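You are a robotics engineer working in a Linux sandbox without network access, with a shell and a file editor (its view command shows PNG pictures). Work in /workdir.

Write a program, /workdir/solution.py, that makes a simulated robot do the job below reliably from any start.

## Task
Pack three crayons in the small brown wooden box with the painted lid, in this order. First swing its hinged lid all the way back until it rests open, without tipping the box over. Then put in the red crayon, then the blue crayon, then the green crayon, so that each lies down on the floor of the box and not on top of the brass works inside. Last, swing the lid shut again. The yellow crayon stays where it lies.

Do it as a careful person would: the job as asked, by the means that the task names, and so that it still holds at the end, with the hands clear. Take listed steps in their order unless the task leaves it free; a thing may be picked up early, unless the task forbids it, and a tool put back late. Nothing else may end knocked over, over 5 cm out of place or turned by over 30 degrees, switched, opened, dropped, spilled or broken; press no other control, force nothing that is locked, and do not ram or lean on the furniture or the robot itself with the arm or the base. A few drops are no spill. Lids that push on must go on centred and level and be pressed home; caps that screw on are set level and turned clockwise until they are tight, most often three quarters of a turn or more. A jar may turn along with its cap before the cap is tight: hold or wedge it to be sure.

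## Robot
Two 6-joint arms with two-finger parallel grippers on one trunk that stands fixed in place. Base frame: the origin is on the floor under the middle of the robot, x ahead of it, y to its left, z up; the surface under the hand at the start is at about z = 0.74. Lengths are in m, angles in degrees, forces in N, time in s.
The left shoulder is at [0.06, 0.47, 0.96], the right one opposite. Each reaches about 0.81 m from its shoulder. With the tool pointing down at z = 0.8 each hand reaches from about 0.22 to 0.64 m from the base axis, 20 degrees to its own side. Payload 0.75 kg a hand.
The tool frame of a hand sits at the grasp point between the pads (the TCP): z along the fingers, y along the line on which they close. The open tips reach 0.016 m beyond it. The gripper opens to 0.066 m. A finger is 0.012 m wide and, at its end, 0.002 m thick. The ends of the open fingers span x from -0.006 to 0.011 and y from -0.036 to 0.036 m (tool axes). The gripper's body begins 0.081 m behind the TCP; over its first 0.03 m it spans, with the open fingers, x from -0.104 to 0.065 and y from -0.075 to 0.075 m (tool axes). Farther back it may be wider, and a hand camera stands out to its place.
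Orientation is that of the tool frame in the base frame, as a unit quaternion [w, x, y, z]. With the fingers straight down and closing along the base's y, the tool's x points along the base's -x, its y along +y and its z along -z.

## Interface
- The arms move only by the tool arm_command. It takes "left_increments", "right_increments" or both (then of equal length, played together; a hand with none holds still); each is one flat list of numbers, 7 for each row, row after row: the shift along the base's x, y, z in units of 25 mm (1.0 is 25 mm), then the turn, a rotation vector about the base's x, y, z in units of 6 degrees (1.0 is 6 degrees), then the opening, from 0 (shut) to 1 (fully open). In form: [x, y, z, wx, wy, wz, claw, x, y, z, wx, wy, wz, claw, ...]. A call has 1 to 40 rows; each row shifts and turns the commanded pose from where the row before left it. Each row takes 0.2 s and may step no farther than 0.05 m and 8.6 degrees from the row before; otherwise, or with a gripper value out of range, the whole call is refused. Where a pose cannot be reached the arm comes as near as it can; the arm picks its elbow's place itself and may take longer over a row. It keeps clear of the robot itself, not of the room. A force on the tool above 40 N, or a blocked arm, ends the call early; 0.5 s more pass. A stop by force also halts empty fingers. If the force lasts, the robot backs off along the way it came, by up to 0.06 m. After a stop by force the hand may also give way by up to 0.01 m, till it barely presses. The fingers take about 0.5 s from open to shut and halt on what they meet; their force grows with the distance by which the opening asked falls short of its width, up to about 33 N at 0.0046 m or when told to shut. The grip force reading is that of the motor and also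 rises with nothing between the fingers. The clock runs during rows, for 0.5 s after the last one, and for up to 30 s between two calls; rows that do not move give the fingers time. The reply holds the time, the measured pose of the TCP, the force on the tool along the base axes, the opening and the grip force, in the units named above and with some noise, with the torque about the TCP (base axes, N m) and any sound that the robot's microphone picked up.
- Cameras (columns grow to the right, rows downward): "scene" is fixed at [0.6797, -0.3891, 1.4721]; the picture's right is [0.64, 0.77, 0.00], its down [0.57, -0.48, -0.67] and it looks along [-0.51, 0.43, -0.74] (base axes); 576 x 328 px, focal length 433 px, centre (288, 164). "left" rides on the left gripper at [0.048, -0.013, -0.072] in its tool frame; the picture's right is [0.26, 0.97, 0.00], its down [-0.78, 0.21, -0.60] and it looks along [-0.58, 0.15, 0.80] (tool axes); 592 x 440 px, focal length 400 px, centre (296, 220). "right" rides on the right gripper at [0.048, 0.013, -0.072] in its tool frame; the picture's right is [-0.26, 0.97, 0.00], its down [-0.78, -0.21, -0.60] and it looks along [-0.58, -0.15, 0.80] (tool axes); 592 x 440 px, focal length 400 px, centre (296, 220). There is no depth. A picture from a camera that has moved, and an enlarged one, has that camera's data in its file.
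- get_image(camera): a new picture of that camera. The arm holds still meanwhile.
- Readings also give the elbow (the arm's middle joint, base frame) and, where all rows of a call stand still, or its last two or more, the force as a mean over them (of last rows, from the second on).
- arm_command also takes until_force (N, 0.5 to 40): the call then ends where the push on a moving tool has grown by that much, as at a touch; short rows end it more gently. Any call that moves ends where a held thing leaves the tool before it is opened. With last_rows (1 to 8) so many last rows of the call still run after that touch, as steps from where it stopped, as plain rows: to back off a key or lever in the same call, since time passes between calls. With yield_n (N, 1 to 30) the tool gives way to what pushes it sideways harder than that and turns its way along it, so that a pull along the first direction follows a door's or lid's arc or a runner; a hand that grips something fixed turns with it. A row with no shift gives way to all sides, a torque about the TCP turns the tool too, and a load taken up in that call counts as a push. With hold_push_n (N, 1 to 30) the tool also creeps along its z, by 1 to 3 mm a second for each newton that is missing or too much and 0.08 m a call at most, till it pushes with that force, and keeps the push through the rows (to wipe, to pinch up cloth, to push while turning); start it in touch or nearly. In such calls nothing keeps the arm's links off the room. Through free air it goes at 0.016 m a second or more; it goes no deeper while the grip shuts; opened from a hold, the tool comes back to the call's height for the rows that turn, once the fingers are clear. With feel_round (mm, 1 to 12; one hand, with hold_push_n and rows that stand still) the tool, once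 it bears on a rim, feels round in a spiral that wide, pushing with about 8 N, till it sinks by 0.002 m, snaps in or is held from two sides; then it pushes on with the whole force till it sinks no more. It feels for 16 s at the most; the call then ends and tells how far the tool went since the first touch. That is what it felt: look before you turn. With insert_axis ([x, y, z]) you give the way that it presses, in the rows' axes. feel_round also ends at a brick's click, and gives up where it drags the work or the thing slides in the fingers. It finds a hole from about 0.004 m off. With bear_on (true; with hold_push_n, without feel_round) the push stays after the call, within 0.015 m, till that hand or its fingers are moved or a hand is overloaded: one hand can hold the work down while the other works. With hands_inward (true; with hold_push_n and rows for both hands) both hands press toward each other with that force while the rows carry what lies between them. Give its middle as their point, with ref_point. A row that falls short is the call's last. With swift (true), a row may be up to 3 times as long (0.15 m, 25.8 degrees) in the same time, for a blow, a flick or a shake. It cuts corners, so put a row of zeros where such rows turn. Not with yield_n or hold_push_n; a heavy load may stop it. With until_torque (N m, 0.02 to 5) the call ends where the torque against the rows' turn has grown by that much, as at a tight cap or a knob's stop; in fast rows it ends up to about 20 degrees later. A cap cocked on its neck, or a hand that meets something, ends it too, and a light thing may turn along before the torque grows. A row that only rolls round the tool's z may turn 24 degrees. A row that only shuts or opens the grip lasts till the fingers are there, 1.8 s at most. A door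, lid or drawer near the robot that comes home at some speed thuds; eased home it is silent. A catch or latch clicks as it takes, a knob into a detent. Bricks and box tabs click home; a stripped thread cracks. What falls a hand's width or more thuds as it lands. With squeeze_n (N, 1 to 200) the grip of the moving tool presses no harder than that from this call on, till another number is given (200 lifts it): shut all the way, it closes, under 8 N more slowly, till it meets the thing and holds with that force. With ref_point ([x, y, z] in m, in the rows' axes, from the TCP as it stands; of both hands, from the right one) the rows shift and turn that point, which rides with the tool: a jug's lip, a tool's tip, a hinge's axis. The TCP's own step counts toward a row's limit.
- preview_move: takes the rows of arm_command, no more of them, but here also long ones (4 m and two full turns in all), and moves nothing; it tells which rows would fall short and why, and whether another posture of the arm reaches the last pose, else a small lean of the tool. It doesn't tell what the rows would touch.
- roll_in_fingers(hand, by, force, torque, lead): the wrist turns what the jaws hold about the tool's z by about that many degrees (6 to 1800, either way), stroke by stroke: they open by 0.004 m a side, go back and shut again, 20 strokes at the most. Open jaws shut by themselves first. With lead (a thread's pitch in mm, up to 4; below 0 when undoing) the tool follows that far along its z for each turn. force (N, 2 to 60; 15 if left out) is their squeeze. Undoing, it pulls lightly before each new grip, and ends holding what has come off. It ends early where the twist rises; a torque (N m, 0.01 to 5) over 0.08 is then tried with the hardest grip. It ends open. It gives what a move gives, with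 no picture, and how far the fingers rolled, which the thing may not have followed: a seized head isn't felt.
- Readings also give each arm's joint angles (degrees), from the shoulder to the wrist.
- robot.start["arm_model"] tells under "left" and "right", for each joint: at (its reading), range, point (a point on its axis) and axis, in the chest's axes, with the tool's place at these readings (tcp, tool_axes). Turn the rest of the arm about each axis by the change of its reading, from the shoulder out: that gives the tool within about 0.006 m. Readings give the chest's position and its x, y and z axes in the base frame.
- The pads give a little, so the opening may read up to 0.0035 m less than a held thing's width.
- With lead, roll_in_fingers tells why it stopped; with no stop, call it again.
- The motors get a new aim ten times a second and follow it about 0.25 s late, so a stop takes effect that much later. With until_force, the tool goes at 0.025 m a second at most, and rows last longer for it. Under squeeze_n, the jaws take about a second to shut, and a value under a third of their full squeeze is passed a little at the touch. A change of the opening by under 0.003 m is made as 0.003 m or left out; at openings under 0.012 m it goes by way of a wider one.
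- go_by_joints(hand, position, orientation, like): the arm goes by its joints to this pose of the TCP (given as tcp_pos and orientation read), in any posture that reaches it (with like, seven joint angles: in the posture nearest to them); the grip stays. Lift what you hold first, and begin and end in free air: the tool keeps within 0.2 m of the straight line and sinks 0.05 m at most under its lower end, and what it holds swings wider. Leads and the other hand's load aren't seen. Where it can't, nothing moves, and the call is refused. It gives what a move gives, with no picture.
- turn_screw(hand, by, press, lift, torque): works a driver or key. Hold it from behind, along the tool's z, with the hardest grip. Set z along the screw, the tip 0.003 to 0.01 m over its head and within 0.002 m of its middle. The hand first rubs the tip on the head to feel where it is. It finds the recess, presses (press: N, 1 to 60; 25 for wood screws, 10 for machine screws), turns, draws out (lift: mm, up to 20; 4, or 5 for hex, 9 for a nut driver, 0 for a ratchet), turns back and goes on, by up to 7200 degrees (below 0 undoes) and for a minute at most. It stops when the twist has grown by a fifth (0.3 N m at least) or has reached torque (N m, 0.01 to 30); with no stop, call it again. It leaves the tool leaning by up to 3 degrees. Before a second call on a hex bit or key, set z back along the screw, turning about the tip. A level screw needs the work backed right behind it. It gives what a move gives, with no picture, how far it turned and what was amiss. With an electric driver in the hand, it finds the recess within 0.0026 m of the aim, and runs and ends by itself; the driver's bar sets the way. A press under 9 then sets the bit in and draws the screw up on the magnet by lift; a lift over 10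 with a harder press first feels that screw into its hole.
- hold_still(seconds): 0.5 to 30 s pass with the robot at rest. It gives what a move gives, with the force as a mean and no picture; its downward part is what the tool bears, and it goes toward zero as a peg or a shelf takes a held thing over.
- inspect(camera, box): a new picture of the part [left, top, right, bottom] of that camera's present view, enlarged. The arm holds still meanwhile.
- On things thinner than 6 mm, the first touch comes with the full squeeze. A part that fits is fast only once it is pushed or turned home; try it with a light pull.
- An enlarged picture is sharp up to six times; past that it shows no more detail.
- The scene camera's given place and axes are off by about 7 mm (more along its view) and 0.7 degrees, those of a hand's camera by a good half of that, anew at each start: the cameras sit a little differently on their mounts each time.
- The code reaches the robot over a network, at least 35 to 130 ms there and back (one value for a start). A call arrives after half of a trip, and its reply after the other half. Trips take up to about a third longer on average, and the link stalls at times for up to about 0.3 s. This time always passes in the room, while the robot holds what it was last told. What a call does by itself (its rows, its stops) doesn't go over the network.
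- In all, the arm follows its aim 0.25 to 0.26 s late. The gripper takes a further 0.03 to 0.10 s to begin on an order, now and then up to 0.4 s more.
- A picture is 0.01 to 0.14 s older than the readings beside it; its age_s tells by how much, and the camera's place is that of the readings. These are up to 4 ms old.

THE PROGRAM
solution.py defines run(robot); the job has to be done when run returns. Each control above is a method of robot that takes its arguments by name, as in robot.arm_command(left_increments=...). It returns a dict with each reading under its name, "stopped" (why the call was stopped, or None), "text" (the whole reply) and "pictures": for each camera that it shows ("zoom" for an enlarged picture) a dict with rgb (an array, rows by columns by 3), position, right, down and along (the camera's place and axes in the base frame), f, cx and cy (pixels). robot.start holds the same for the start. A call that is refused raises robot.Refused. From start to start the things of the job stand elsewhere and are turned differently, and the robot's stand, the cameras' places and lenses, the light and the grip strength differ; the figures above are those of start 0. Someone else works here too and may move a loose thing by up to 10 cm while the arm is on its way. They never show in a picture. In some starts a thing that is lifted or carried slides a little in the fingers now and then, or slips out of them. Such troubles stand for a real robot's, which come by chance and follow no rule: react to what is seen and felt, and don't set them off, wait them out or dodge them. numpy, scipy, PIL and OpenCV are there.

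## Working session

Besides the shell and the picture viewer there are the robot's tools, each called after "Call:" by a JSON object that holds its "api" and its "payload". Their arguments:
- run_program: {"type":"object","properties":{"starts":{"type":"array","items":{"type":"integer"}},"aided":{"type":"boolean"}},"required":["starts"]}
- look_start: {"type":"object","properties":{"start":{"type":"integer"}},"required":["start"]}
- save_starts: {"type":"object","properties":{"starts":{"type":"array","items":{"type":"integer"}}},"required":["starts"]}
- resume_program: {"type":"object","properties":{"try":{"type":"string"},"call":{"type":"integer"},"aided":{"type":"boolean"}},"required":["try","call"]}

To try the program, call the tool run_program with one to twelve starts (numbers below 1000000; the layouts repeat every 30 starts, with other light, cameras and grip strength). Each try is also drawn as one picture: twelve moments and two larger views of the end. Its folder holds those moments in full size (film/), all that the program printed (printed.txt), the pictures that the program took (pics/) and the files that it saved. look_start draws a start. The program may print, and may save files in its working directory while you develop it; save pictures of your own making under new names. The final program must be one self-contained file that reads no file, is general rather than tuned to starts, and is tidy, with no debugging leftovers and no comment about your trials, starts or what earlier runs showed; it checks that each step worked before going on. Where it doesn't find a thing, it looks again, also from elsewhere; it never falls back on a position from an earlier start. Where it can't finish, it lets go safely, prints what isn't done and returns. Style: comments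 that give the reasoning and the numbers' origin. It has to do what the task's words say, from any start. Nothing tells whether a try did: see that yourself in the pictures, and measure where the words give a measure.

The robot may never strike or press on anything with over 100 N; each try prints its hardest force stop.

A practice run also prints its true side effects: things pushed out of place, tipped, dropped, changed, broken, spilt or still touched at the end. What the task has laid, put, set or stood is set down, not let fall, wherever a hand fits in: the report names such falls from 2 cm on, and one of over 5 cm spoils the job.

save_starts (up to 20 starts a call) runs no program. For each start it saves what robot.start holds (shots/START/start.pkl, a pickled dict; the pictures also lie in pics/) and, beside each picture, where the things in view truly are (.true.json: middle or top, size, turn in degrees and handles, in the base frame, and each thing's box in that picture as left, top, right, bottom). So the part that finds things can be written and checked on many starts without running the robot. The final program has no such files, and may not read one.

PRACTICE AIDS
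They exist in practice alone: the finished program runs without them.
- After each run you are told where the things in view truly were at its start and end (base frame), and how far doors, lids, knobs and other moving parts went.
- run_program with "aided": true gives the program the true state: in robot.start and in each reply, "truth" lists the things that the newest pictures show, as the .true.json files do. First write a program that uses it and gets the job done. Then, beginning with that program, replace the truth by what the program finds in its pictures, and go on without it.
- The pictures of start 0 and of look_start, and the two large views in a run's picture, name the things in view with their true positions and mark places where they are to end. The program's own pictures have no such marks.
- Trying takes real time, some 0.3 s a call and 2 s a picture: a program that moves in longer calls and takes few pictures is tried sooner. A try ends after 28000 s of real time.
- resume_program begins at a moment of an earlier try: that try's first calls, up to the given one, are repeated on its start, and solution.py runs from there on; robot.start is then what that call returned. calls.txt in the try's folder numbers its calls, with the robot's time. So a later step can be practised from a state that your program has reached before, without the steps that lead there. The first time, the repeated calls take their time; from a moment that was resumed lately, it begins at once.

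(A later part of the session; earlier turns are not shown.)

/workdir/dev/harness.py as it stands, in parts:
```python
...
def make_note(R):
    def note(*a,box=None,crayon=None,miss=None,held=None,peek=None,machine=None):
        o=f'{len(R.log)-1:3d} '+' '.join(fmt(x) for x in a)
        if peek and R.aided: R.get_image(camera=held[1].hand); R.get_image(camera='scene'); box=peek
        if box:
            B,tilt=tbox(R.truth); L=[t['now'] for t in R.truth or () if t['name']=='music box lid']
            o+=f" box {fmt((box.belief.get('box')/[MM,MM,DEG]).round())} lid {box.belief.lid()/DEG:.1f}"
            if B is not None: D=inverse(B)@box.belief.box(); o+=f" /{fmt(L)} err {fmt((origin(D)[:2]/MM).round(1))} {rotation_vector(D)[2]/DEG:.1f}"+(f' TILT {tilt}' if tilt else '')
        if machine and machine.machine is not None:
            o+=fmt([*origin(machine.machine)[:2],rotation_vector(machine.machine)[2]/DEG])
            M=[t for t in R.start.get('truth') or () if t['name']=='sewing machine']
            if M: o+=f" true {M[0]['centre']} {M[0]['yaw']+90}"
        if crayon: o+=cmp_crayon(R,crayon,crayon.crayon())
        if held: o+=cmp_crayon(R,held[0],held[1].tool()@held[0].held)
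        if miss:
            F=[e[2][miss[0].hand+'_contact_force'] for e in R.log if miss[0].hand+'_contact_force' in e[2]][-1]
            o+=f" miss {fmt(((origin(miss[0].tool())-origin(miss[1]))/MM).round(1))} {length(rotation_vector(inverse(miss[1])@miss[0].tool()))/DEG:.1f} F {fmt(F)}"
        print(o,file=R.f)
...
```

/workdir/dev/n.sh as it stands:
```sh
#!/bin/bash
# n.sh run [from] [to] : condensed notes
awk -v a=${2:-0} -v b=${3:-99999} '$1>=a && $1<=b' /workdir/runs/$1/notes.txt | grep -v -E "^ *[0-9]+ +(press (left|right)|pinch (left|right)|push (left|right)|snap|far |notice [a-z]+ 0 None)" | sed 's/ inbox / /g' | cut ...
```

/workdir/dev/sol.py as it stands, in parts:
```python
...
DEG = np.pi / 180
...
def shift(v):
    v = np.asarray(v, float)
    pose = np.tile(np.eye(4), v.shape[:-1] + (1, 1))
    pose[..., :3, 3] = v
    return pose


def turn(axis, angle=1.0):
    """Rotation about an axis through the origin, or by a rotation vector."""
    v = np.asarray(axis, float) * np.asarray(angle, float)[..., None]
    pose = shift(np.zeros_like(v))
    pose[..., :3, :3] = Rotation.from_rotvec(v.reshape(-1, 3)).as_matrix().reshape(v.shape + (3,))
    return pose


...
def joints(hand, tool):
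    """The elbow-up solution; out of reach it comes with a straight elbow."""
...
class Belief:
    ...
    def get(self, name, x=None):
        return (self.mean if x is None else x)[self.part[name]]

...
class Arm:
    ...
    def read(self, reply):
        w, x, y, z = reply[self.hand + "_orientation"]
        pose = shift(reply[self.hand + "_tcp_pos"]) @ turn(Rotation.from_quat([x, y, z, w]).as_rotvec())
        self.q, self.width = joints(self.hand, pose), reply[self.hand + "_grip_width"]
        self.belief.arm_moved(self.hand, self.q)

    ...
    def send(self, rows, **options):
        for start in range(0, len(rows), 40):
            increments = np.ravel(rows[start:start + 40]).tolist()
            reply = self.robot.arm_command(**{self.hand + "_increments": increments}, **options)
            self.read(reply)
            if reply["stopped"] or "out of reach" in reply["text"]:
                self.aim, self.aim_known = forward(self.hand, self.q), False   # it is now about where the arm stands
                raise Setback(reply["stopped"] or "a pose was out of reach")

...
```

```bash
cd /workdir/dev; cat > t_log.py <<'EOF'
import sys,pickle
from sol import *
L=pickle.load(open(f'/workdir/runs/{sys.argv[1]}/log.pkl','rb'))
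a,b=int(sys.argv[2]),int(sys.argv[3]); hand=sys.argv[4]
np.set_printoptions(precision=1,suppress=True,linewidth=200)
for i in range(a,min(b+1,len(L))):
    n,k,o=L[i]
    if hand+'_tcp_pos' not in o: print(i,n); continue
    w,x,y,z=o[hand+'_orientation']; P=shift(o[hand+'_tcp_pos'])@turn(Rotation.from_quat([x,y,z,w]).as_rotvec())
    inc=k.get(hand+'_increments')
    t=o['text']; j=t.find('reach')
    print(i,n,len(inc)//7 if inc else '',f"t{o['time']:.0f}",np.array(o[hand+'_tcp_pos'])*1000,joints(hand,P)/DEG,np.array(o[hand+'_contact_force']),o[hand+'_grip_width'],o['stopped'] or '', t[max(0,j-150):j+250].replace('\n','|') if j>=0 and len(sys.argv)>5 else '')
EOF
python t_log.py 040_start4340 84 122 right 1
```

```text
84 get_image
85 arm_command 4 t263 [285.6 117.9 880. ] [  75.4   47.3   55.7  -25.    56.8 -127.8] [ 3.6 14.1  0.9] 0.022  
86 arm_command 24 t268 [300.7  93.1 796. ] [ 66.7  54.6  54.1   0.6  57.1 -55.2] [-4.8 -7.8  4.6] 0.022  
87 get_image
88 arm_command 5 t270 [303.   98.6 774.6] [ 66.7  58.2  51.1   0.6  56.6 -54.9] [-10.9 -23.6   3.9] 0.022  
89 arm_command 8 t272 [304.6 102.2 762.4] [ 66.7  60.3  49.3   0.5  56.  -54.8] [ -8.8 -19.4   7.4] 0.0223  
90 arm_command 4 t274 [304.6 102.7 762.8] [ 66.7  60.4  49.1   0.6  56.1 -54.8] [ 1.3  4.  -0.5] 0.0093  
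91 arm_command 7 t276 [300.7  93.9 796. ] [ 66.8  54.7  53.9   0.3  57.1 -54.9] [ 9.2 21.3 -7. ] 0.0093  
92 arm_command 35 t285 [475.3   6.8 986.1] [ 44.7  33.   64.8  19.   45.6 162.1] [18.1 17.8  1.1] 0.0093  
93 inspect
94 arm_command 6 t287 [484.4   0.6 905.5] [ 44.8  37.3  72.6  18.7  33.4 162.3] [4.3 1.8 5.9] 0.0093  
95 inspect
96 get_image
97 arm_command 7 t291 [473.4 -18.9 933.1] [ 44.   31.2  77.8  19.   34.6 161.7] [14.5 14.3 -3.3] 0.0093  
98 arm_command 27 t298 [421.6 -73.8 974.9] [47.8 40.3 45.  -0.6 95.3 -1.3] [-11.5 -13.3  -4.1] 0.0093  
99 inspect
100 arm_command 5 t300 [432.1 -60.2 905. ] [47.9 45.8 48.3 -0.5 86.6 -1.5] [6.  5.6 5.5] 0.0093  
101 inspect
102 get_image
103 arm_command 7 t303 [429.1 -62.3 941.3] [48.  44.1 44.6 -0.3 91.7 -1.7] [-2.5 -2.8 -8.5] 0.0093  
104 arm_command 25 t309 [299.6  73.9 779.5] [ 64.   70.1  25.2   6.6  86.7 -54.5] [-2.8 -7.9  2.9] 0.0093  0.0093|right_gripper_force: 33.1|right_joint angles: [64.0, 70.3, 0.0, 24.9, 6.6, 87.0, -54.5]|right_elbow: [0.1922, -0.198, 1.005]|right hand out of reach, approached as far as the arm can: row 23 (row 23: joint 2 at its end (1 is at the shoulder); short by 0.034 m and 4.0 degrees)|right joints allow a turn about the tool's z of: [230.0, -120.0]|chest position: [0.0001, 0.0, 0.96]|chest axes: [[1
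105 arm_command 15 t313 [291.1  55.8 824.1] [ 63.8  56.   44.7   7.1  80.2 -54.9] [13.9 30.8 -3. ] 0.0093  
106 go_by_joints  t315 [291.1  56.4 825.3] [ 63.8  56.   44.5   7.2  80.3 -54.9] [ -9.7 -17.7  -3.5] 0.0093  
107 arm_command 27 t320 [291.2  74.3 774.5] [ 64.5  69.6  27.3   7.3  85.7 -57.1] [10.3 24.4 10. ] 0.0093  0.0093|right_gripper_force: 33.3|right_joint angles: [64.6, 69.8, 0.0, 27.0, 7.2, 85.9, -57.1]|right_elbow: [0.19, -0.1969, 1.0079]|right hand out of reach, approached as far as the arm can: row 25 (row 25: joint 2 at its end (1 is at the shoulder); short by 0.021 m and 2.0 degrees)|right joints allow a turn about the tool's z of: [230.0, -110.0]|chest position: [0.0, 0.0, 0.96]|chest axes: [[1.0,
108 arm_command 14 t324 [289.   53.5 808.7] [ 64.   57.8  44.2   6.9  80.4 -56.6] [14.1 29.  -3.3] 0.0093  
109 go_by_joints  t325 [289.4  53.3 808.9] [ 63.9  57.7  44.4   6.9  80.2 -56.7] [ -6.8 -16.1  -2.6] 0.0093  
110 arm_command 35 t332 [300.6  82.5 775. ] [ 64.1  70.9  24.7   7.2  84.4 -56.7] [ 9.2 19.1  2.6] 0.0093  0.0093|right_gripper_force: 32.8|right_joint angles: [64.1, 71.0, 0.0, 24.4, 7.2, 84.5, -56.9]|right_elbow: [0.1921, -0.197, 1.001]|right hand out of reach, approached as far as the arm can: row 32 (row 32: joint 2 at its end (1 is at the shoulder); short by 0.019 m and 3.0 degrees)|right joints allow a turn about the tool's z of: [230.0, -110.0]|chest position: [0.0001, 0.0, 0.96]|chest axes: [[1
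111 arm_command 15 t336 [295.3  64.1 821.8] [ 63.8  56.4  44.6   7.3  77.5 -57. ] [14.3 30.3 -3. ] 0.0093  
112 go_by_joints  t338 [295.5  63.9 822. ] [ 63.8  56.2  44.9   7.3  77.3 -56.9] [ 4.8 11.2  0.5] 0.0093  
113 arm_command 25 t343 [299.8  78.  777.5] [ 64.   70.7  24.5   7.1  85.9 -56.8] [4.5 8.1 4.1] 0.0093  .0093|right_gripper_force: 33.2|right_joint angles: [64.0, 70.5, 0.0, 24.9, 7.1, 85.7, -56.9]|right_elbow: [0.1929, -0.198, 1.0041]|right hand out of reach, approached as far as the arm can: row 22 (row 22: joint 2 at its end (1 is at the shoulder); short by 0.009 m and 1.0 degrees)|right joints allow a turn about the tool's z of: [230.0, -110.0]|chest position: [0.0001, 0.0, 0.96]|chest axes: [[1
114 arm_command 16 t347 [292.7  57.6 816.2] [ 63.8  56.4  45.6   7.1  78.2 -56.3] [14.4 30.1 -2.8] 0.0093  
115 go_by_joints  t348 [292.9  57.1 816.4] [ 63.8  56.4  45.5   6.8  78.3 -56.1] [-1.5 -4.4  0.3] 0.0093  
116 arm_command 34 t355 [314.5  92.7 841.9] [ 63.6  66.4  20.8   6.4  87.3 -57.7] [ 8.9 16.6 -1.9] 0.0093 stopped in row 32 (right hand): the force on the tool passed its limit at 46 N (the readings are from after the stop); the commanded pose is now the measured one 0093|right_gripper_force: 33.0|right_joint angles: [63.6, 66.5, 0.0, 20.7, 6.4, 87.4, -57.6]|right_elbow: [0.1928, -0.2019, 1.0251]|right hand out of reach, approached as far as the arm can: row 32 (row 32: joint 2 at its end (1 is at the shoulder); short by 0.025 m and 3.0 degrees)|right joints allow a turn about the tool's z of: [230.0, -110.0]|chest position: [0.0001, 0.0, 0.96]|chest axes: [[1
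117 go_by_joints  t356 [316.2  92.9 849. ] [ 63.5  66.2  20.    6.4  88.  -57.8] [-10.4 -21.6   0.9] 0.0093  
118 arm_command 14 t359 [301.   72.9 775.9] [ 63.6  69.8  26.6   7.4  85.6 -57.3] [12.7 25.4  9.2] 0.0093  .0093|right_gripper_force: 33.1|right_joint angles: [63.6, 69.8, 0.0, 26.6, 7.3, 85.6, -57.4]|right_elbow: [0.194, -0.1989, 1.0081]|right hand out of reach, approached as far as the arm can: row 11 (row 11: joint 2 at its end (1 is at the shoulder); short by 0.014 m and 2.0 degrees)|right joints allow a turn about the tool's z of: [230.0, -110.0]|chest position: [0.0, 0.0, 0.96]|chest axes: [[1.0,
119 arm_command 14 t362 [296.2  50.5 808.3] [ 63.2  57.7  44.5   6.9  80.  -56.7] [14.8 30.  -4. ] 0.0093  
120 go_by_joints  t364 [296.6  49.6 807.7] [ 63.1  57.5  44.9   6.9  79.8 -56.6] [ -9.4 -17.9  -2. ] 0.0093  
121 arm_command 29 t370 [307.5  72.4 775.8] [ 63.1  70.1  26.1   7.1  85.3 -56.9] [13.4 23.8  8.5] 0.0093  .0093|right_gripper_force: 33.1|right_joint angles: [63.1, 69.9, 0.0, 26.4, 7.1, 85.1, -57.0]|right_elbow: [0.1971, -0.2012, 1.007]|right hand out of reach, approached as far as the arm can: row 27 (row 27: joint 2 at its end (1 is at the shoulder); short by 0.029 m and 4.0 degrees)|right joints allow a turn about the tool's z of: [230.0, -110.0]|chest position: [0.0, 0.0, 0.96]|chest axes: [[1.0,
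122 arm_command 15 t374 [298.4  51.7 807. ] [ 63.   58.1  44.    7.1  79.8 -57. ] [13.9 28.9 -4.5] 0.0093  
```

```bash
cd /workdir/dev; python t_log.py 040_start4340 123 154 right | cut -c1-150; cat > t_path.py <<'EOF'
import sys,pickle
from sol import *
L=pickle.load(open(f'/workdir/runs/{sys.argv[1]}/log.pkl','rb'))
hand=sys.argv[2]
np.set_printoptions(precision=0,suppress=True,linewidth=200)
for i in map(int,sys.argv[3:]):
    inc=np.reshape(L[i][1][hand+'_increments'],(-1,7))
    P=np.array(L[i-1][2][hand+'_tcp_pos'])+np.cumsum(inc[:,:3],0)*0.025
    print(i,P.min(0)*1000,P.max(0)*1000)
EOF
python t_path.py 040_start4340 right 104 107 110 113 116 121 124 127 130 133 136 139
```

```text
123 go_by_joints  t375 [298.2  50.7 806.9] [ 63.   57.9  44.4   7.1  79.7 -57.1] [ -9.8 -17.5  -2. ] 0.0093  
124 arm_command 34 t382 [288.7  72.8 780.8] [ 64.7  70.4  24.6   7.2  88.7 -56.7] [2.9 6.7 4.1] 0.0093  
125 arm_command 15 t386 [285.7  51.2 817.2] [ 64.1  56.8  44.5   7.1  81.7 -55.9] [13.9 29.5 -2.8] 0.0093  
126 go_by_joints  t387 [286.1  51.2 817.3] [ 64.1  56.8  44.7   7.1  81.5 -55.9] [ 7.5 14.8  0.8] 0.0093  
127 arm_command 28 t393 [305.3  74.2 775.5] [ 63.4  70.   26.3   7.1  84.9 -56.8] [13.5 24.   8.8] 0.0093  
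128 arm_command 14 t396 [296.9  52.4 807.6] [ 63.2  57.5  45.1   7.1  78.9 -56.8] [15.1 30.8 -4.1] 0.0093  
129 go_by_joints  t398 [297.1  52.1 806.5] [ 63.1  57.5  45.3   7.1  78.7 -56.5] [ 0.9  1.6 -0.6] 0.0093  
130 arm_command 28 t404 [305.7  71.4 775.7] [ 63.3  69.4  27.4   6.9  84.8 -56.5] [15.2 24.4 10.8] 0.0093  
131 arm_command 14 t408 [294.   49.4 801.4] [ 63.3  58.4  44.6   7.1  80.  -56.5] [13.8 30.2 -5.5] 0.0093  
132 go_by_joints  t409 [294.7  49.8 803. ] [ 63.3  58.3  44.4   7.   80.1 -56. ] [-10.3 -20.4  -0.6] 0.0093  
133 arm_command 35 t416 [315.7  74.5 777.2] [ 62.6  70.5  25.    6.8  84.6 -56.4] [4.8 4.8 4.9] 0.0093  
134 arm_command 15 t420 [306.   52.  809.7] [ 62.4  56.8  46.    7.   77.2 -56.4] [14.7 29.3 -3.9] 0.0093  
135 go_by_joints  t422 [307.   51.3 809.8] [ 62.3  56.7  46.1   6.8  77.2 -56.1] [-0.6 -1.6 -1. ] 0.0093  
136 arm_command 20 t426 [288.7  78.1 774.9] [ 65.   70.5  25.4   7.1  86.3 -56.8] [ 5.6 13.9  2. ] 0.0093  
137 arm_command 15 t429 [289.5  58.6 817. ] [ 64.2  57.2  43.7   7.   80.1 -56.2] [15.5 30.5 -4.1] 0.0093  
138 go_by_joints  t431 [289.9  57.9 815.6] [ 64.1  57.3  43.9   7.   79.9 -55.9] [-1.4 -2.  -0.6] 0.0093  
139 arm_command 32 t438 [301.1  71.4 775. ] [ 63.6  70.4  25.6   7.1  86.6 -56.9] [12.6 23.3  9.9] 0.0093  
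140 arm_command 15 t441 [292.   48.1 802.5] [ 63.4  57.6  45.9   7.1  79.4 -56.6] [15.3 28.6 -4.1] 0.0093  
141 go_by_joints  t443 [292.3  47.9 802.2] [ 63.4  57.6  45.9   7.   79.4 -56.3] [-3.3 -4.3 -0.4] 0.0093  
142 arm_command 23 t448 [294.8  73.3 774.9] [ 64.2  70.   26.5   7.1  86.1 -56.4] [10.1 22.5  9.1] 0.0093  
143 arm_command 14 t451 [292.5  49.6 808.3] [ 63.5  57.6  44.8   7.   80.4 -56.2] [15.2 29.1 -3.7] 0.0093  
144 go_by_joints  t453 [292.7  49.8 806.7] [ 63.5  57.7  44.7   6.9  80.3 -55.9] [ 7.3 15.4  0.5] 0.0093  
145 arm_command 34 t460 [297.9  67.1 776.1] [ 63.7  70.3  25.7   7.   88.1 -56.7] [ 5.5 11.2  1.3] 0.0093  
146 arm_command 15 t463 [291.4  48.8 816.3] [ 63.5  57.1  44.2   7.2  81.9 -56.1] [13.8 30.1 -3.1] 0.0093  
147 go_by_joints  t465 [291.4  48.7 816.4] [ 63.5  57.1  44.2   7.2  81.9 -56. ] [-1.7 -2.2  1.4] 0.0093  
148 arm_command 33 t472 [305.2  73.1 773.8] [ 63.3  70.3  26.1   7.1  85.2 -56.8] [6.1 9.5 5. ] 0.0093  
149 arm_command 14 t475 [297.2  50.9 805. ] [ 63.1  57.8  45.    7.2  79.1 -56.4] [ 9.9 21.1 -5. ] 0.0093  
150 go_by_joints  t477 [297.3  50.5 804.8] [ 63.   57.8  45.    7.2  79.2 -56.3] [3.2 6.7 1. ] 0.0093  
151 arm_command 23 t482 [290.3  71.2 765.6] [ 64.5  69.6  29.    7.3  84.6 -57. ] [10.  21.4  5.2] 0.0093  
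152 arm_command 13 t485 [288.1  52.5 799. ] [ 64.   59.3  43.1   7.1  81.  -56.7] [11.  24.4 -5.6] 0.0093  
153 go_by_joints  t486 [288.5  52.6 798.6] [ 63.9  59.3  43.3   7.1  80.8 -56.6] [1.8 3.6 0.4] 0.0093  
154 arm_command 24 t491 [289.8  74.2 768.9] [ 64.7  70.2  27.2   7.1  85.4 -56.8] [ 6.1 14.1  0.9] 0.0093  
104 [293. -58. 725.] [426.  98. 981.]
107 [216.  64. 737.] [291. 113. 983.]
110 [239.  64. 736.] [ 325.  153. 1034.]
113 [262.  64. 736.] [ 322.  112. 1071.]
116 [226.  63. 736.] [ 356.  112. 1036.]
121 [220.  63. 735.] [ 389.  109. 1000.]
124 [230.  64. 736.] [ 295.  107. 1085.]
127 [227.  65. 737.] [ 378.  122. 1033.]
130 [201.  64. 735.] [ 385.  100. 1019.]
133 [249.  65. 738.] [383. 135. 967.]
136 [236.  62. 736.] [296. 127. 961.]
139 [217.  64. 735.] [ 330.  116. 1045.]
```

```bash
cd /workdir; grep -H "route risk\|view cost\|retry\|Setback" runs/039*/notes.txt runs/040*/notes.txt | grep -v "out of reach" | cut -c1-150; grep -H "direct\|relay" runs/040*/notes.txt | cut -c1-150
```

```text
runs/039_start1029/notes.txt:144 ## Setback: the green crayon has slid in the fingers
runs/039_start1330/notes.txt:  4 route risk left 28.5
runs/039_start1330/notes.txt:  5 route risk right 28.5
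runs/039_start1330/notes.txt:  6 route risk right 28.5
runs/039_start1631/notes.txt: 89 ## Setback: the red crayon has slid in the fingers
runs/039_start2534/notes.txt: 26 ## Setback: the fingers missed the tab
runs/039_start2835/notes.txt:122 ## Setback: no hand can bring the green crayon into the box
runs/039_start2835/notes.txt:125 ## Setback: no hand can bring the green crayon into the box
runs/039_start2835/notes.txt:128 ## Setback: no hand can bring the green crayon into the box
runs/039_start2835/notes.txt:141 ## Setback: no hand can bring the green crayon into the box
runs/039_start2835/notes.txt:144 ## Setback: no hand can bring the green crayon into the box
runs/039_start2835/notes.txt:147 ## Setback: no hand can bring the green crayon into the box
runs/039_start2835/notes.txt:160 ## Setback: no hand can bring the green crayon into the box
runs/039_start2835/notes.txt:163 ## Setback: no hand can bring the green crayon into the box
runs/039_start2835/notes.txt:166 ## Setback: no hand can bring the green crayon into the box
runs/039_start2835/notes.txt:180 ## Setback: no hand can bring the green crayon into the box
runs/039_start2835/notes.txt:183 ## Setback: no hand can bring the green crayon into the box
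runs/039_start2835/notes.txt:186 ## Setback: no hand can bring the green crayon into the box
runs/039_start2835/notes.txt:199 ## Setback: no hand can bring the green crayon into the box
runs/039_start2835/notes.txt:202 ## Setback: no hand can bring the green crayon into the box
runs/039_start2835/notes.txt:205 ## Setback: no hand can bring the green crayon into the box
runs/039_start2835/notes.txt:219 ## Setback: no hand can bring the green crayon into the box
runs/039_start2835/notes.txt:222 ## Setback: no hand can bring the green crayon into the box
runs/039_start2835/notes.txt:225 ## Setback: no hand can bring the green crayon into the box
runs/039_start3136/notes.txt: 23 retry [39.4 56.3 42.9 -3.44 62.8 -42]
runs/039_start3437/notes.txt: 27 retry [35 52.8 40.5 8.89 56.8 76.1]
runs/039_start3437/notes.txt: 29 retry [35 52.3 41.2 9.7 56.4 75.9]
runs/039_start3437/notes.txt:127 ## Setback: the blue crayon has slid in the fingers
runs/039_start3437/notes.txt:128 ## Setback: the blue crayon cannot go in as it is held
runs/039_start728/notes.txt:101 ## Setback: no hand can bring the red crayon into the box
runs/040_start2534/notes.txt: 61 ## Setback: the red crayon has slid in the fingers
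runs/040_start4340/notes.txt: 96 ## Setback: the blue crayon has slid in the fingers
runs/040_start4340/notes.txt:102 ## Setback: the blue crayon has slid in the fingers
runs/040_start4340/notes.txt:116 retry [63.6 66.4 20.8 6.38 87.3 -57.7]
runs/040_start5243/notes.txt:119 ## Setback: the blue crayon has slid in the fingers
runs/040_start5243/notes.txt:120 ## Setback: the blue crayon cannot go in as it is held
runs/040_start5544/notes.txt:124 ## Setback: the green crayon has slid in the fingers
runs/040_start5845/notes.txt:118 ## Setback: the blue crayon has slid in the fingers
runs/040_start6146/notes.txt:166 ## Setback: the green crayon has slid in the fingers
runs/040_start1330/notes.txt: 47 direct red 0.457 right rear [-0.828 11 -35] 0.99
runs/040_start1330/notes.txt: 81 direct blue 7.4 left front [-0.724 -3.7 -35] 21
runs/040_start1330/notes.txt: 83 relay 0.612 left right [-0.399 13 -33.3] 2.14 [0.38 -0.071 0.745 -1.5 -0]
runs/040_start1330/notes.txt: 98 direct blue 0.528 right front [-0.49 -2.15 -35] 0.707
runs/040_start1330/notes.txt:133 direct green 1.77 right far end [-0.256 13.7 -35] 18.1
runs/040_start1330/notes.txt:135 relay 2.31 left right [-0.545 -5.78 -17.5] 9.5 [0.408 0.107 0.745 1.29 -0]
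runs/040_start2534/notes.txt: 48 direct red 0.779 right rear [-0.927 -10.2 -35] -1.5
runs/040_start2534/notes.txt: 90 direct blue 7.25 right front [-0.674 -17.8 -27.5] 13.5
runs/040_start2534/notes.txt: 92 relay 0.512 left right [0.654 -9.6 -17.1] -4.56 [0.327 0.0366 0.745 1.57 -0]
runs/040_start2534/notes.txt:108 direct blue 0.436 right front [-0.452 9.97 -35] -0.0507
runs/040_start2534/notes.txt:146 direct green 1.58 right far end [-0.254 9.76 -35] 16.9
runs/040_start2534/notes.txt:148 relay 0.359 right right [-0.133 0.454 -18.5] -5.01 [0.382 -0.164 0.745 -1.12 -0]
runs/040_start2534/notes.txt:164 direct green 0.582 right far end [-0.943 14.7 -35] 0.277
runs/040_start2835/notes.txt: 52 direct red 1 left rear [-0.928 -5 -33.5] 7.3
runs/040_start2835/notes.txt: 88 direct blue 1.06 left front [-1 -7.19 -30.2] -3.27
runs/040_start2835/notes.txt:169 direct green 0.512 left crank end [-0.321 -6.67 -35] 0.708
runs/040_start3738/notes.txt: 47 direct red 0.572 right rear [-0.474 -0.89 -35] -3.73
runs/040_start3738/notes.txt: 78 direct blue 0.638 left front [-0.793 -9.15 -35] 0.655
runs/040_start3738/notes.txt:105 direct green 0.407 left far end [-0.577 9.13 -35] 0.0137
runs/040_start4039/notes.txt: 56 direct red 0.44 right front [-0.96 9.04 -35] -2.15
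runs/040_start4039/notes.txt: 83 direct blue 0.94 left rear [-0.76 2.23 -35] -14.8
runs/040_start4039/notes.txt:116 direct green 0.833 left far end [-0.739 5.27 -35] 0.432
runs/040_start4340/notes.txt: 51 direct red 0.392 right rear [-0.677 6.11 -35] -1.86
runs/040_start4340/notes.txt: 79 direct blue 1.3 right front [0.816 6.97 -34.9] -12
runs/040_start4340/notes.txt: 81 relay 1.03 right right [0.404 7.94 -30.6] -11.8 [0.32 -0.164 0.745 1.91 -0]
runs/040_start4641/notes.txt: 73 direct red 2.43 left rear [-0.587 -15.8 -28.9] -0.438
runs/040_start4641/notes.txt: 75 relay 0.22 right left [-0.578 0.703 -20.1] 6.47 [0.313 -0.0295 0.745 -1.61 -0]
runs/040_start4641/notes.txt: 90 direct red 0.423 left front [-0.584 5.78 -35] 0.00807
runs/040_start4641/notes.txt:121 direct blue 0.438 left rear [-0.00794 1.5 -35] 0.0323
runs/040_start4641/notes.txt:149 direct green 0.977 left crank end [-0.659 -3.36 -35] -3.32
runs/040_start4942/notes.txt: 53 direct red 0.583 right front [0.879 4.03 -35] 0.346
runs/040_start4942/notes.txt: 85 direct blue 0.381 left rear [-0.638 5.69 -35] -0.616
runs/040_start4942/notes.txt:120 direct green 0.518 left far end [-0.492 -4.66 -35] -3.21
runs/040_start5243/notes.txt: 54 direct red 0.572 right rear [-0.382 -2.22 -35] -3.96
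runs/040_start5243/notes.txt: 86 direct blue 7.02 left front [-0.00331 -1.43 -29.2] 0.804
runs/040_start5243/notes.txt: 88 relay 0.278 left right [-0.44 3.31 -20.6] -0.031 [0.337 -0.0187 0.745 -0.516 -0]
runs/040_start5243/notes.txt:103 direct blue 0.456 right front [-0.669 2.42 -35] -0.189
runs/040_start5243/notes.txt:129 direct blue 0.456 right front [-0.548 2.24 -35] 0.255
runs/040_start5243/notes.txt:160 direct green 1.46 right far end [-0.643 1.39 -34.9] -15.3
runs/040_start5544/notes.txt: 53 direct red 0.448 right front [-0.559 2.07 -35] 0.523
runs/040_start5544/notes.txt: 81 direct blue 0.388 left rear [-0.747 9.51 -35] -0.0405
runs/040_start5544/notes.txt:112 direct green 0.433 left far end [-0.686 11.1 -35] -1.02
runs/040_start5845/notes.txt: 51 direct red 9.16 left front [-0.445 17.8 -35] -25
runs/040_start5845/notes.txt: 53 relay 0.428 right left [-0.802 -3.21 -21.1] -0.357 [0.398 -0.0523 0.745 -1.4 -0]
runs/040_start5845/notes.txt: 68 direct red 0.482 left front [-0.631 10.6 -35] 2.34
runs/040_start5845/notes.txt:106 direct blue 0.438 left rear [-0.192 -1.43 -35] 2.31
runs/040_start5845/notes.txt:138 direct green 0.635 left crank end [-0.314 5.1 -35] 0.0666
runs/040_start6146/notes.txt: 76 direct red 0.757 right rear [-0.533 -5.57 -29.6] -0.957
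runs/040_start6146/notes.txt:104 direct blue 5.54 left front [-0.604 -14.5 -23.5] 19.2
runs/040_start6146/notes.txt:106 relay 0.755 left left [-0.622 -11.5 -0.865] 5.46 [0.386 0.242 0.745 -2.29 -0]
runs/040_start6146/notes.txt:121 direct blue 0.667 left front [-0.326 10.3 -35] -0.0118
runs/040_start6146/notes.txt:152 direct green 3.32 left far end [0.184 24.3 -35] -7.87
runs/040_start6146/notes.txt:154 relay 18.6 left left [-0.812 10.2 -27.8] -5 [0.355 0.238 0.745 -2.4 -0]
```

```bash
cd /workdir; for r in 040_start2534 040_start5243 040_start5544 040_start5845 040_start6146; do echo == $r; grep -h -B4 -A14 "has slid" runs/$r/notes.txt | grep -E "hold|entry|Setback|in box|  in |laid" | sed 's/ inbox / /g' | cut -c1-170; done; grep -n -A32 "^def find_crayon_in_hand" src/p3_find.py
```

```text
== 040_start2534
 61 hold [-0.2 -0.1 7.7 -0.1 -12.8] [16.5 27.4 114 168 35] err [-2 1.6 -0.2] yaw -20 dip 35/44 true [17 28 114] z [83 145]
 61 ## Setback: the red crayon has slid in the fingers
 62 entry 0.392 [-0.808 40.5 -32.1 46.7]
 67 hold [0 -0.1 -0.1 -0.1 0.6] [8.9 24 125 176 39.8] err [-2.1 2.2 -0.6] yaw -22 dip 40/48 true [9 25 126] z [92 160]
 69 hold [-0.2 0.1 0.6 0.1 -0.5] [-2.3 32.3 84.9 175 40.9] err [-2.7 3.2 -1.1] yaw -23 dip 41/49 true [-2 32 86] z [52 120]
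 73   in 0 miss [-0.8 -1.3 -2.9] 0.7 F [7.9 5 3.7]
== 040_start5243
119 hold [-3.1 0.1 16.7 0.1 -24.1] [22.6 -29.3 124 179 69.9] err [10.1 -1.4 -0.8] yaw 0 dip 70/64 true [19 -30 125] z [82 168]
119 ## Setback: the blue crayon has slid in the fingers
120 entry 34.6 [-0.12 24 34.8 37]
120 ## Setback: the blue crayon cannot go in as it is held
124 laid miss [0 3.1 2.6] 0.7 F [-8.6 -13.4 8.9]
== 040_start5544
124 hold [-1.4 -0.1 13.1 -0.1 -18.2] [-54.4 18.1 123 -89.9 63.1] err [0.4 -0.7 -0.4] yaw -0 dip 63/58 true [-54 15 123] z [82 165]
124 ## Setback: the green crayon has slid in the fingers
125 entry 0.684 [0.452 50 -2.11 47]
130 hold [0 -0 0.6 0 -0.3] [-54.8 5.8 132 -90.2 50.3] err [0.5 -1.2 -1.4] yaw -2 dip 50/45 true [-55 3 133] z [97 169]
132 hold [0 -0.2 0.3 -0.1 -0.1] [-61.5 -3.1 90.7 -89.7 50.2] err [0 -0.4 -2.3] yaw -1 dip 50/45 true [-61 -5 93] z [57 129]
136   in 0 miss [1 -2.7 4.2] 0.7 F [20.7 -17.7 -3.9]
== 040_start5845
118 hold [-0 -0.1 12.3 -0.1 -16.6] [-13.7 32.7 122 18.5 53.7] err [1.3 1.9 1.4] yaw 34 dip 54/66 true [-16 34 121] z [79 162]
118 ## Setback: the blue crayon has slid in the fingers
119 entry 0.488 [0.546 47.6 25.1 50.5]
124 hold [-0.2 -0 0.6 -0 -1.5] [-1.5 26.8 133 4.8 49.3] err [2.4 -0.2 2.9] yaw 20 dip 49/55 true [-1 27 130] z [91 170]
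126 hold [0.1 0.1 0.6 0.1 0.5] [11 33.5 89.1 3.9 47.2] err [2.2 -0.6 2.1] yaw 19 dip 47/54 true [11 33 87] z [49 126]
127   in 0 miss [1 1 2.7] 0.2 F [23.1 -16.3 -4.9]
== 040_start6146
166 hold [-0.9 -0.6 -2.9 -0.4 1.8] [-55.9 10.9 129 -89.1 35.1] err [7.7 -0.9 3] yaw -3 dip 35/38 true [-56 12 126] z [94 158]
166 ## Setback: the green crayon has slid in the fingers
167 entry 2.9 [0.107 36.5 -14.2 47.2]
172 hold [0.2 -0 -0.1 -0.1 -0.6] [-53.4 11.5 127 -90.1 36.7] err [8.1 -0.2 2.3] yaw -9 dip 37/41 true [-55 12 125] z [92 158]
174 hold [-0.4 0 -0.2 0.1 -0.1] [-60.8 -0.2 86.7 -89.8 35.8] err [7.4 0 2.7] yaw -8 dip 36/40 true [-62 -1 84] z [52 117]
177   in 0 miss [1.9 1.8 3.4] 0.6 F [-21.2 21.6 5.3]
186 in box green 1 [-66.8 -2.5 42.9 -90.5 23.2] err [7.5 -0.8 0.9] yaw 0 dip 23/22 true [-67 -3 42] z [20 64]
235:def find_crayon_in_hand(view, mount, colour, held):
236-    """The pose (tool frame) of a crayon that was held like this and may since have slid or swivelled
237-    between the pads. The camera sees a swivel only faintly, so one is searched for only
238-    if the paper band has shifted."""
239-    pivot = shift(carry(inverse(held), FINGER_END.mean(0)) * EX)
240-    spread = np.diag(np.square([5 * MM, 0.4 * MM, 1.5 * MM, 0.6 * DEG, 3 * DEG]))
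241-
242-    def pose(x):
243-        return held @ pivot @ crayon_pose(x * [0, 0, 1, 1, 1]) @ inverse(pivot) @ shift(x[:3] * [1, 1, 0])
244-
245-    def fit(slide, swivel):
246-        x, _, share, _ = fit_outline(view, outline, np.array([slide * MM, 0, 0, 0, swivel * DEG]), spread, 0.2 * MM)
247-        return share - 0.002 * abs(swivel), x
248-
249-    outline = rigid_outline(view, lambda x: inverse(mount) @ pose(x), lambda eye: crayon_edges(colour, eye))
250-    share, x = fit(0, 0)
251-    if share < 0.55 or abs(x[0]) > 1.3 * MM:
252-        share, x = max((fit(slide, swivel) for slide in (-15, 0, 15) for swivel in range(-40, 41, 8)), key=first)
253-    return pose(x) if share > 0.4 else held
```

```bash
cd /workdir; for r in runs/040_*; do echo == $r; grep -h -E "in box|Done: pack" $r/notes.txt | grep "in box" | sed 's/ inbox / /g' | cut -c1-140; done
```

```text
== runs/040_start1330
 74 in box red 0.954 [-3.9 40.7 24.2 180 -0.2] err [7.1 0.2 -0.8] yaw -0 dip -0/0 true [-3 41 25] z [20 31]
129 in box blue 1 [-2.5 -41.2 22.5 -179 2.8] err [7.7 0.7 -2.5] yaw 1 dip 3/0 true [-3 -41 25] z [20 31]
165 in box green 1 [-66.6 -3.9 44.5 -90.6 19.3] err [7.4 -0.4 2.5] yaw -1 dip 19/22 true [-67 -3 42] z [20 64]
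192 in box green 1 [-66.8 -1.7 25.3 -90.5 1.8] err [6.1 0.3 0.3] yaw 0 dip 2/0 true [-66 -2 25] z [20 31]
== runs/040_start2534
 82 in box red 0.971 [-1.4 44 15.6 179 -1.7] err [-2.5 8.6 -9.4] yaw 1 dip -2/0 true [-4 39 25] z [20 31]
144 in box blue 1 [5.9 -41.5 28.8 -179 1.4] err [0.6 -3.8 3.8] yaw -0 dip 1/0 true [7 -41 25] z [20 31]
193 in box green 1 [-66.5 -3.1 42.7 -90.3 20.5] err [1.3 -1.9 0.7] yaw -1 dip 20/22 true [-67 -2 42] z [20 64]
221 in box green 1 [-66.6 -2.1 25.4 -90.2 1.7] err [1 -1.5 0.4] yaw -1 dip 2/0 true [-67 -2 25] z [20 31]
== runs/040_start2835
 86 in box red 0.956 [10.1 41.2 25 0.4 1.1] err [8.8 -4.3 -0] yaw -0 dip 1/0 true [9 42 25] z [20 31]
115 in box blue 1 [8 -41 35.9 -1 4] err [13 -3.9 -1.1] yaw -2 dip 4/49 true [9 -39 37] z [30 45]
117 in box blue 0.999 [7.6 -40.3 33.5 -0.1 5.7] err [13.3 -4.2 -3.5] yaw -1 dip 6/49 true [9 -39 37] z [30 45]
119 in box blue 1 [7.9 -40.4 33.7 -0.2 5.9] err [13 -4.4 -3.3] yaw -1 dip 6/49 true [9 -39 37] z [30 45]
133 in box blue 1 [7.6 -40.9 33.7 -1.4 3] err [12.6 -3.9 -3.3] yaw -2 dip 3/57 true [9 -39 37] z [30 44]
135 in box blue 1 [8 -40.5 34.4 -0.9 1.6] err [12 -4.4 -2.6] yaw -2 dip 2/57 true [9 -39 37] z [30 44]
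137 in box blue 1 [8.2 -40.6 34.6 -0.7 1.5] err [12.2 -4.3 -2.4] yaw -1 dip 1/57 true [9 -39 37] z [30 44]
150 in box blue 1 [8.1 -40.3 33.5 -0.3 3.9] err [12.8 -3.8 -3.5] yaw -1 dip 4/64 true [9 -39 37] z [30 44]
152 in box blue 1 [8 -40.3 33.3 -0.3 4.5] err [12.8 -3.7 -3.7] yaw -1 dip 5/64 true [9 -39 37] z [30 44]
154 in box blue 1 [8.1 -40.5 33.3 -0.4 4.6] err [12.8 -4.1 -3.7] yaw -1 dip 5/64 true [9 -39 37] z [30 44]
167 in box blue 1 [8.7 -41.5 23.5 -0.2 2.1] err [12.2 -5.1 -1.5] yaw 18 dip 2/90 true [9 -41 25] z [20 30]
196 in box green 1 [66.5 -2.7 40 -88.8 20.3] err [11.3 -3.1 -2] yaw 1 dip 20/22 true [66 -1 42] z [20 64]
223 in box green 1 [66.7 -0.1 26.7 -89.3 1.9] err [11.9 -5.4 1.7] yaw -0 dip 2/0 true [67 -0 25] z [20 31]
== runs/040_start3738
 71 in box red 0.92 [2.6 41.1 26.1 0.2 0.2] err [-3 4.3 1.1] yaw 0 dip 0/0 true [3 42 25] z [20 31]
103 in box blue 1 [-8 -41.4 25.5 -180 4.1] err [0.6 -1.2 0.5] yaw 0 dip 4/0 true [-8 -41 25] z [20 31]
130 in box green 1 [-66.2 -3.9 41.7 -91.2 21.3] err [0.3 -1.2 -0.3] yaw -1 dip 21/22 true [-67 -3 42] z [20 64]
159 in box green 1 [-66.1 -2.9 26.5 -91.2 2] err [0.1 -1.3 1.5] yaw -1 dip 2/0 true [-67 -1 25] z [20 31]
== runs/040_start4039
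 80 in box red 0.983 [-0.1 -41.3 24.3 -0.8 1.5] err [3.3 2.3 -0.7] yaw -0 dip 2/0 true [1 -41 25] z [20 31]
114 in box blue 1 [7.1 38.4 26.7 2.2 -3.3] err [2.3 1.6 1.7] yaw -0 dip -3/0 true [7 38 25] z [20 31]
145 in box green 1 [-66.2 -3.1 42.3 -90.3 20.4] err [1.7 1.8 0.3] yaw 0 dip 20/22 true [-66 -2 42] z [20 64]
174 in box green 1 [-66.4 -2.2 25.6 -90.6 0.1] err [1.2 2.6 0.6] yaw -0 dip 0/0 true [-67 -2 25] z [20 31]
== runs/040_start4340
 76 in box red 1 [2.6 38.2 26.2 178 -2.3] err [1.7 -2.1 1.2] yaw 1 dip -2/0 true [2 40 25] z [20 31]
== runs/040_start4641
119 in box red 0.938 [3.7 -41.9 28.6 -0.3 2.9] err [4.9 -0.4 3.6] yaw 0 dip 3/0 true [3 -42 25] z [20 31]
147 in box blue 1 [3.8 40.6 28 0.5 4.8] err [5.1 -2.3 3] yaw 0 dip 5/0 true [3 40 25] z [20 31]
175 in box green 1 [66.5 -3.4 42.9 -89.8 20.7] err [5.7 -1.8 0.9] yaw 0 dip 21/22 true [67 -4 42] z [20 63]
203 in box green 1 [66.3 -1.8 25.6 -89.9 0.9] err [6.2 -1 0.6] yaw 1 dip 1/0 true [67 -2 25] z [20 31]
== runs/040_start4942
 82 in box red 0.951 [-0.7 -41.2 23.8 -0.8 4.1] err [-4 1.4 -1.2] yaw -1 dip 4/0 true [-0 -42 25] z [20 31]
116 in box blue 1 [-3.7 40.5 24.8 1.1 2.5] err [-3.8 1 -0.2] yaw -0 dip 3/0 true [-3 40 25] z [20 31]
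152 in box green 1 [-65.7 -3 42.1 -90.8 21.8] err [-3.9 0 0.1] yaw -1 dip 22/22 true [-67 -3 42] z [20 64]
182 in box green 1 [-65.6 -2.7 27.3 -91.1 1.8] err [-5.2 0.1 2.3] yaw -2 dip 2/0 true [-66 -1 25] z [20 31]
== runs/040_start5243
 79 in box red 0.999 [-6.1 40.9 29.8 -180 1.6] err [5.2 -5.4 4.8] yaw -0 dip 2/0 true [-5 42 25] z [20 31]
156 in box blue 1 [0 -41.7 25.7 -179 4.5] err [7.5 -4.7 0.7] yaw 1 dip 4/0 true [1 -41 25] z [20 31]
191 in box green 1 [-66.5 -3.2 42.7 -90.5 21.4] err [7.4 -3 0.7] yaw -0 dip 21/22 true [-67 -3 42] z [20 63]
219 in box green 1 [-65.8 -2.1 25.2 -90.1 1.9] err [7.9 -3 0.2] yaw -0 dip 2/0 true [-67 -1 25] z [20 31]
== runs/040_start5544
 78 in box red 1 [-3.3 -40.9 29.8 0.7 1.9] err [0.1 -0.2 4.8] yaw -0 dip 2/0 true [-4 -41 25] z [20 31]
110 in box blue 1 [2.1 41.1 26 -0.9 -2.4] err [-1.5 0.8 1] yaw -0 dip -2/0 true [1 41 25] z [20 31]
145 in box green 1 [-66.4 -3.1 41.7 -90.1 20.5] err [-2.2 1.9 -0.3] yaw 0 dip 20/22 true [-66 -2 42] z [20 64]
171 in box green 1 [-66.2 -2.7 26.4 -90.6 0] err [-2.1 2.1 1.4] yaw -1 dip 0/0 true [-67 -1 25] z [20 31]
== runs/040_start5845
104 in box red 0.915 [1.5 -42.2 24.3 -0.2 5.9] err [2.8 0.2 -0.7] yaw -0 dip 6/0 true [1 -41 25] z [20 31]
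136 in box blue 1 [4 41.4 26.4 0.5 1.1] err [2.1 -0 1.4] yaw 0 dip 1/0 true [4 42 25] z [20 31]
164 in box green 1 [66.9 -3.2 44.6 -89.6 18.2] err [2.8 0 2.6] yaw 0 dip 18/22 true [67 -3 42] z [20 64]
192 in box green 1 [66 -1.6 23.3 -90 2.7] err [2.4 -0.6 -1.7] yaw 1 dip 3/0 true [66 -3 25] z [20 31]
== runs/040_start6146
101 in box red 1 [-4.2 39.2 25.6 180 0.8] err [5.8 -1 0.6] yaw 0 dip 1/0 true [-4 39 25] z [20 31]
150 in box blue 1 [3.1 -41.8 27.8 179 -2.4] err [6.1 1.1 2.8] yaw -0 dip -2/0 true [3 -42 25] z [20 31]
186 in box green 1 [-66.8 -2.5 42.9 -90.5 23.2] err [7.5 -0.8 0.9] yaw 0 dip 23/22 true [-67 -3 42] z [20 64]
210 in box green 1 [-66.6 -1.7 26.6 -90.1 0.7] err [7.1 -0.2 1.6] yaw 0 dip 1/0 true [-67 -1 25] z [20 31]
```

```bash
cd /workdir; cat > dev/t_moved.py <<'EOF'
import glob,re,sys,numpy as np
for f in sorted(glob.glob(f'/workdir/runs/{sys.argv[1]}/notes.txt')):
    first={};out=[];done=set()
    for l in open(f):
        m=re.match(r' *(\d+) notice (\w+) (\S+) \[(\S+) (\S+)',l)
        if m and float(m[3])>0.6:
            p=np.array([float(m[4]),float(m[5])]); c=m[2]
            if c in first and c not in done:
                d=np.linalg.norm(p-first[c])
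                if d>0.025: out.append((m[1],c,round(d*1000))); done.add(c)
            first.setdefault(c,p)
        m=re.match(r' *(\d+) direct (\w+)',l)
        if m: done.add(m[2])
    if out: print(f,out)
EOF
python dev/t_moved.py '0[34]*'; W=130 dev/n.sh 040_start4641 10 74 | grep -v "track scene\|machine";  W=130 dev/n.sh 040_start6146 10 77 | grep -v "track scene\|machine"; W=130 dev/n.sh 040_start5243 10 250 | grep "track [lr]\w* 2\|plan lid\|tab"
```

```text
/workdir/runs/032_start15/notes.txt [('55', 'yellow', 273)]
/workdir/runs/032_start16/notes.txt [('115', 'yellow', 318)]
/workdir/runs/033_start15/notes.txt [('60', 'green', 42), ('169', 'yellow', 312)]
/workdir/runs/033_start18/notes.txt [('104', 'yellow', 133)]
/workdir/runs/033_start21/notes.txt [('54', 'red', 26), ('108', 'yellow', 35)]
/workdir/runs/033_start22/notes.txt [('53', 'red', 34), ('53', 'green', 40)]
/workdir/runs/034_start24/notes.txt [('80', 'yellow', 40)]
/workdir/runs/034_start25/notes.txt [('109', 'green', 29), ('138', 'yellow', 238)]
/workdir/runs/034_start28/notes.txt [('103', 'yellow', 26)]
/workdir/runs/039_start1029/notes.txt [('79', 'yellow', 36)]
/workdir/runs/039_start126/notes.txt [('80', 'green', 29), ('109', 'yellow', 36)]
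/workdir/runs/039_start1631/notes.txt [('52', 'red', 31)]
/workdir/runs/039_start2233/notes.txt [('51', 'yellow', 303)]
/workdir/runs/039_start2534/notes.txt [('70', 'red', 28), ('178', 'yellow', 342)]
/workdir/runs/040_start2534/notes.txt [('48', 'red', 29), ('90', 'yellow', 41)]
/workdir/runs/040_start2835/notes.txt [('52', 'green', 25)]
/workdir/runs/040_start3738/notes.txt [('78', 'yellow', 29)]
/workdir/runs/040_start4039/notes.txt [('83', 'yellow', 164)]
/workdir/runs/040_start4641/notes.txt [('149', 'yellow', 136)]
/workdir/runs/040_start4942/notes.txt [('53', 'red', 25)]
/workdir/runs/040_start5243/notes.txt [('163', 'yellow', 27)]
/workdir/runs/040_start5845/notes.txt [('106', 'yellow', 34), ('138', 'green', 25)]
/workdir/runs/040_start6146/notes.txt [('104', 'blue', 34), ('104', 'yellow', 27), ('152', 'green', 36)]
 13 track right 2 0.754 box [534 -8 146] lid -0.0 /[-0] err [-5.8 2.7] -0.4
 13 plan lid True right 1.66 -0.00412 55
 19 track right 1 0.915 box [535 -6 146] lid 0.3 /[-0] err [-4.9 0.4] -0.0
 25 tab width 0.0398 miss [1.2 1.3 3.4] 1.6 F [3.4 2.8 0.1]
 33 track right 2 0.824 box [531 -14 146] lid 39.6 /[38.8] err [-5.4 -1.3] 0.7
 33 plan lid True right 0.186 39.6 55
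 39 track right 1 0.603 box [530 -13 146] lid 39.5 /[38.8] err [-3.4 -1.7] 0.7
 43 tab width 0.0398 miss [0.4 -0.5 -0.1] 0.7 F [-1.1 -1.3 -0.4]
 51 track right 2 0.821 box [530 -13 146] lid 53.0 /[53.1] err [-3.2 -1.8] 0.7
 51 plan lid False left 0.398 53 100
 56 track left 2 0.876 box [530 -13 146] lid 53.0 /[53.1] err [-3.1 -1.7] 0.6
 56 plan lid False left 0.0977 53 100
 64 pushed miss [2.8 1.8 -0.3] 0.2 F [-17.6 25 -2.4]
 70 track left 2 1.16 box [530 -13 145] lid 100.1 /[100] err [-3.5 -2.3] 0.2
 70 ## Done: open the lid
 73 notice red 1 [0.26 -0.102 0.745 1.43 0]
 73 on table red 0.988 [168 228 5 -61 -0] err [4.4 -2.5 0] yaw 0 dip -0/0
 73 notice yellow -0.05 [0.194 -0.27 0.745 3.05 0]
 73 direct red 2.43 left rear [-0.587 -15.8 -28.9] -0.438
 13 track left 2 0 box [513 162 -50] lid 0.0 /[-0] err [59.4 21.8] -91.6
 15 locate box 0.7 [0.725]
 17 track left 2 0.823 box [499 115 44] lid 0.4 /[-0] err [18 -3.7] 2.4
 17 plan lid True left 0.305 0.399 55
 23 track left 1 1.02 box [500 117 45] lid 0.4 /[-0] err [19.8 -3.5] 2.9
 27 tab width 0.0397 miss [-0.1 0.2 -0.4] 0.2 F [0.8 -1.3 -0.6]
 35 track left 2 0.782 box [501 120 44] lid 53.5 /[53.5] err [22.9 -3.6] 2.2
 35 plan lid False right 0.599 53.5 100
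 41 track right 2 0.886 box [492 110 43] lid 53.5 /[53.5] err [9 -4.5] 0.6
 41 plan lid False right 0.868 53.5 76.8
 49 pushed miss [2.1 -1.6 -0.7] 0.5 F [-6.3 -9.3 2.4]
 55 track right 2 1.2 box [490 109 43] lid 80.2 /[80.6] err [6.9 -4] 0.6
 55 plan lid False right 0.118 80.2 100
 63 pushed miss [3.8 -2.1 0.5] 0.7 F [-10.9 -25 -0.1]
 69 track right 2 1.12 box [493 108 41] lid 100.4 /[100] err [9 -6] 0.4
 69 ## Done: open the lid
 72 notice red 0.373 [0.581 0.469 0.745 3.94 0]
 74 notice red 0.358 [0.313 -0.174 0.745 5.66 0]
 76 notice red 1 [0.308 -0.182 0.745 5.72 0]
 76 on table red 0.975 [-328 -96.2 5 -75.7 0] err [4.9 0.9 -0] yaw 1 dip 0/0
 76 direct red 0.757 right rear [-0.533 -5.57 -29.6] -0.957
 17 plan lid True right 3.05 0 55
 21 track right 2 0.753 box [556 2 37] lid 0.0 /[-0] err [0 -8.3] -0.8
 21 plan lid True right 2.84 0.0485 55
 30 tab width 0.036 miss [-1.2 -0.3 0.7] 0.3 F [22.2 16.8 1.8]
 38 track right 2 0.934 box [551 8 27] lid 53.3 /[54] err [5.9 -8.4] 0.3
 38 plan lid False right 0.13 53.3 100
 52 track right 2 1.14 box [549 9 27] lid 100.6 /[100] err [4.4 -6.7] 0.3
 54 on table red 0.951 [-258 -5.8 5 6.8 0] err [6.1 -3.2 0] yaw 0 dip 0/0
 84 track left 2 1.12 box [549 10 27] lid 100.6 /[100] err [4.9 -6.1] -0.1
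 86 on table blue 1 [-46.3 183 5 14.6 0] err [5.4 -2.1 0] yaw -1 dip 0/0 true [-45 181 5] z [0 11]
103 on table blue 1 [-198 64.7 5 -55.3 0] err [6.4 -3.3 0] yaw 1 dip 0/0
107 track right 2 1.24 box [550 9 27] lid 100.7 /[100] err [5.1 -6.9] 0.0
129 on table blue 0.938 [-196 68.6 5 -55.8 0] err [7.4 -2.4 0] yaw 0 dip 0/0
160 on table green 1 [-169 212 5 113 -0] err [4.3 -2.4 0] yaw 0 dip -0/0
163 on table green 0.988 [-167 210 5 113 -0] err [7.7 -3.3 0] yaw 0 dip -0/0
219 plan lid False right 0.133 100 0
235 track right 2 0.685 box [550 11 27] lid -0.6 /[-0] err [4.8 -5] 0.2
```

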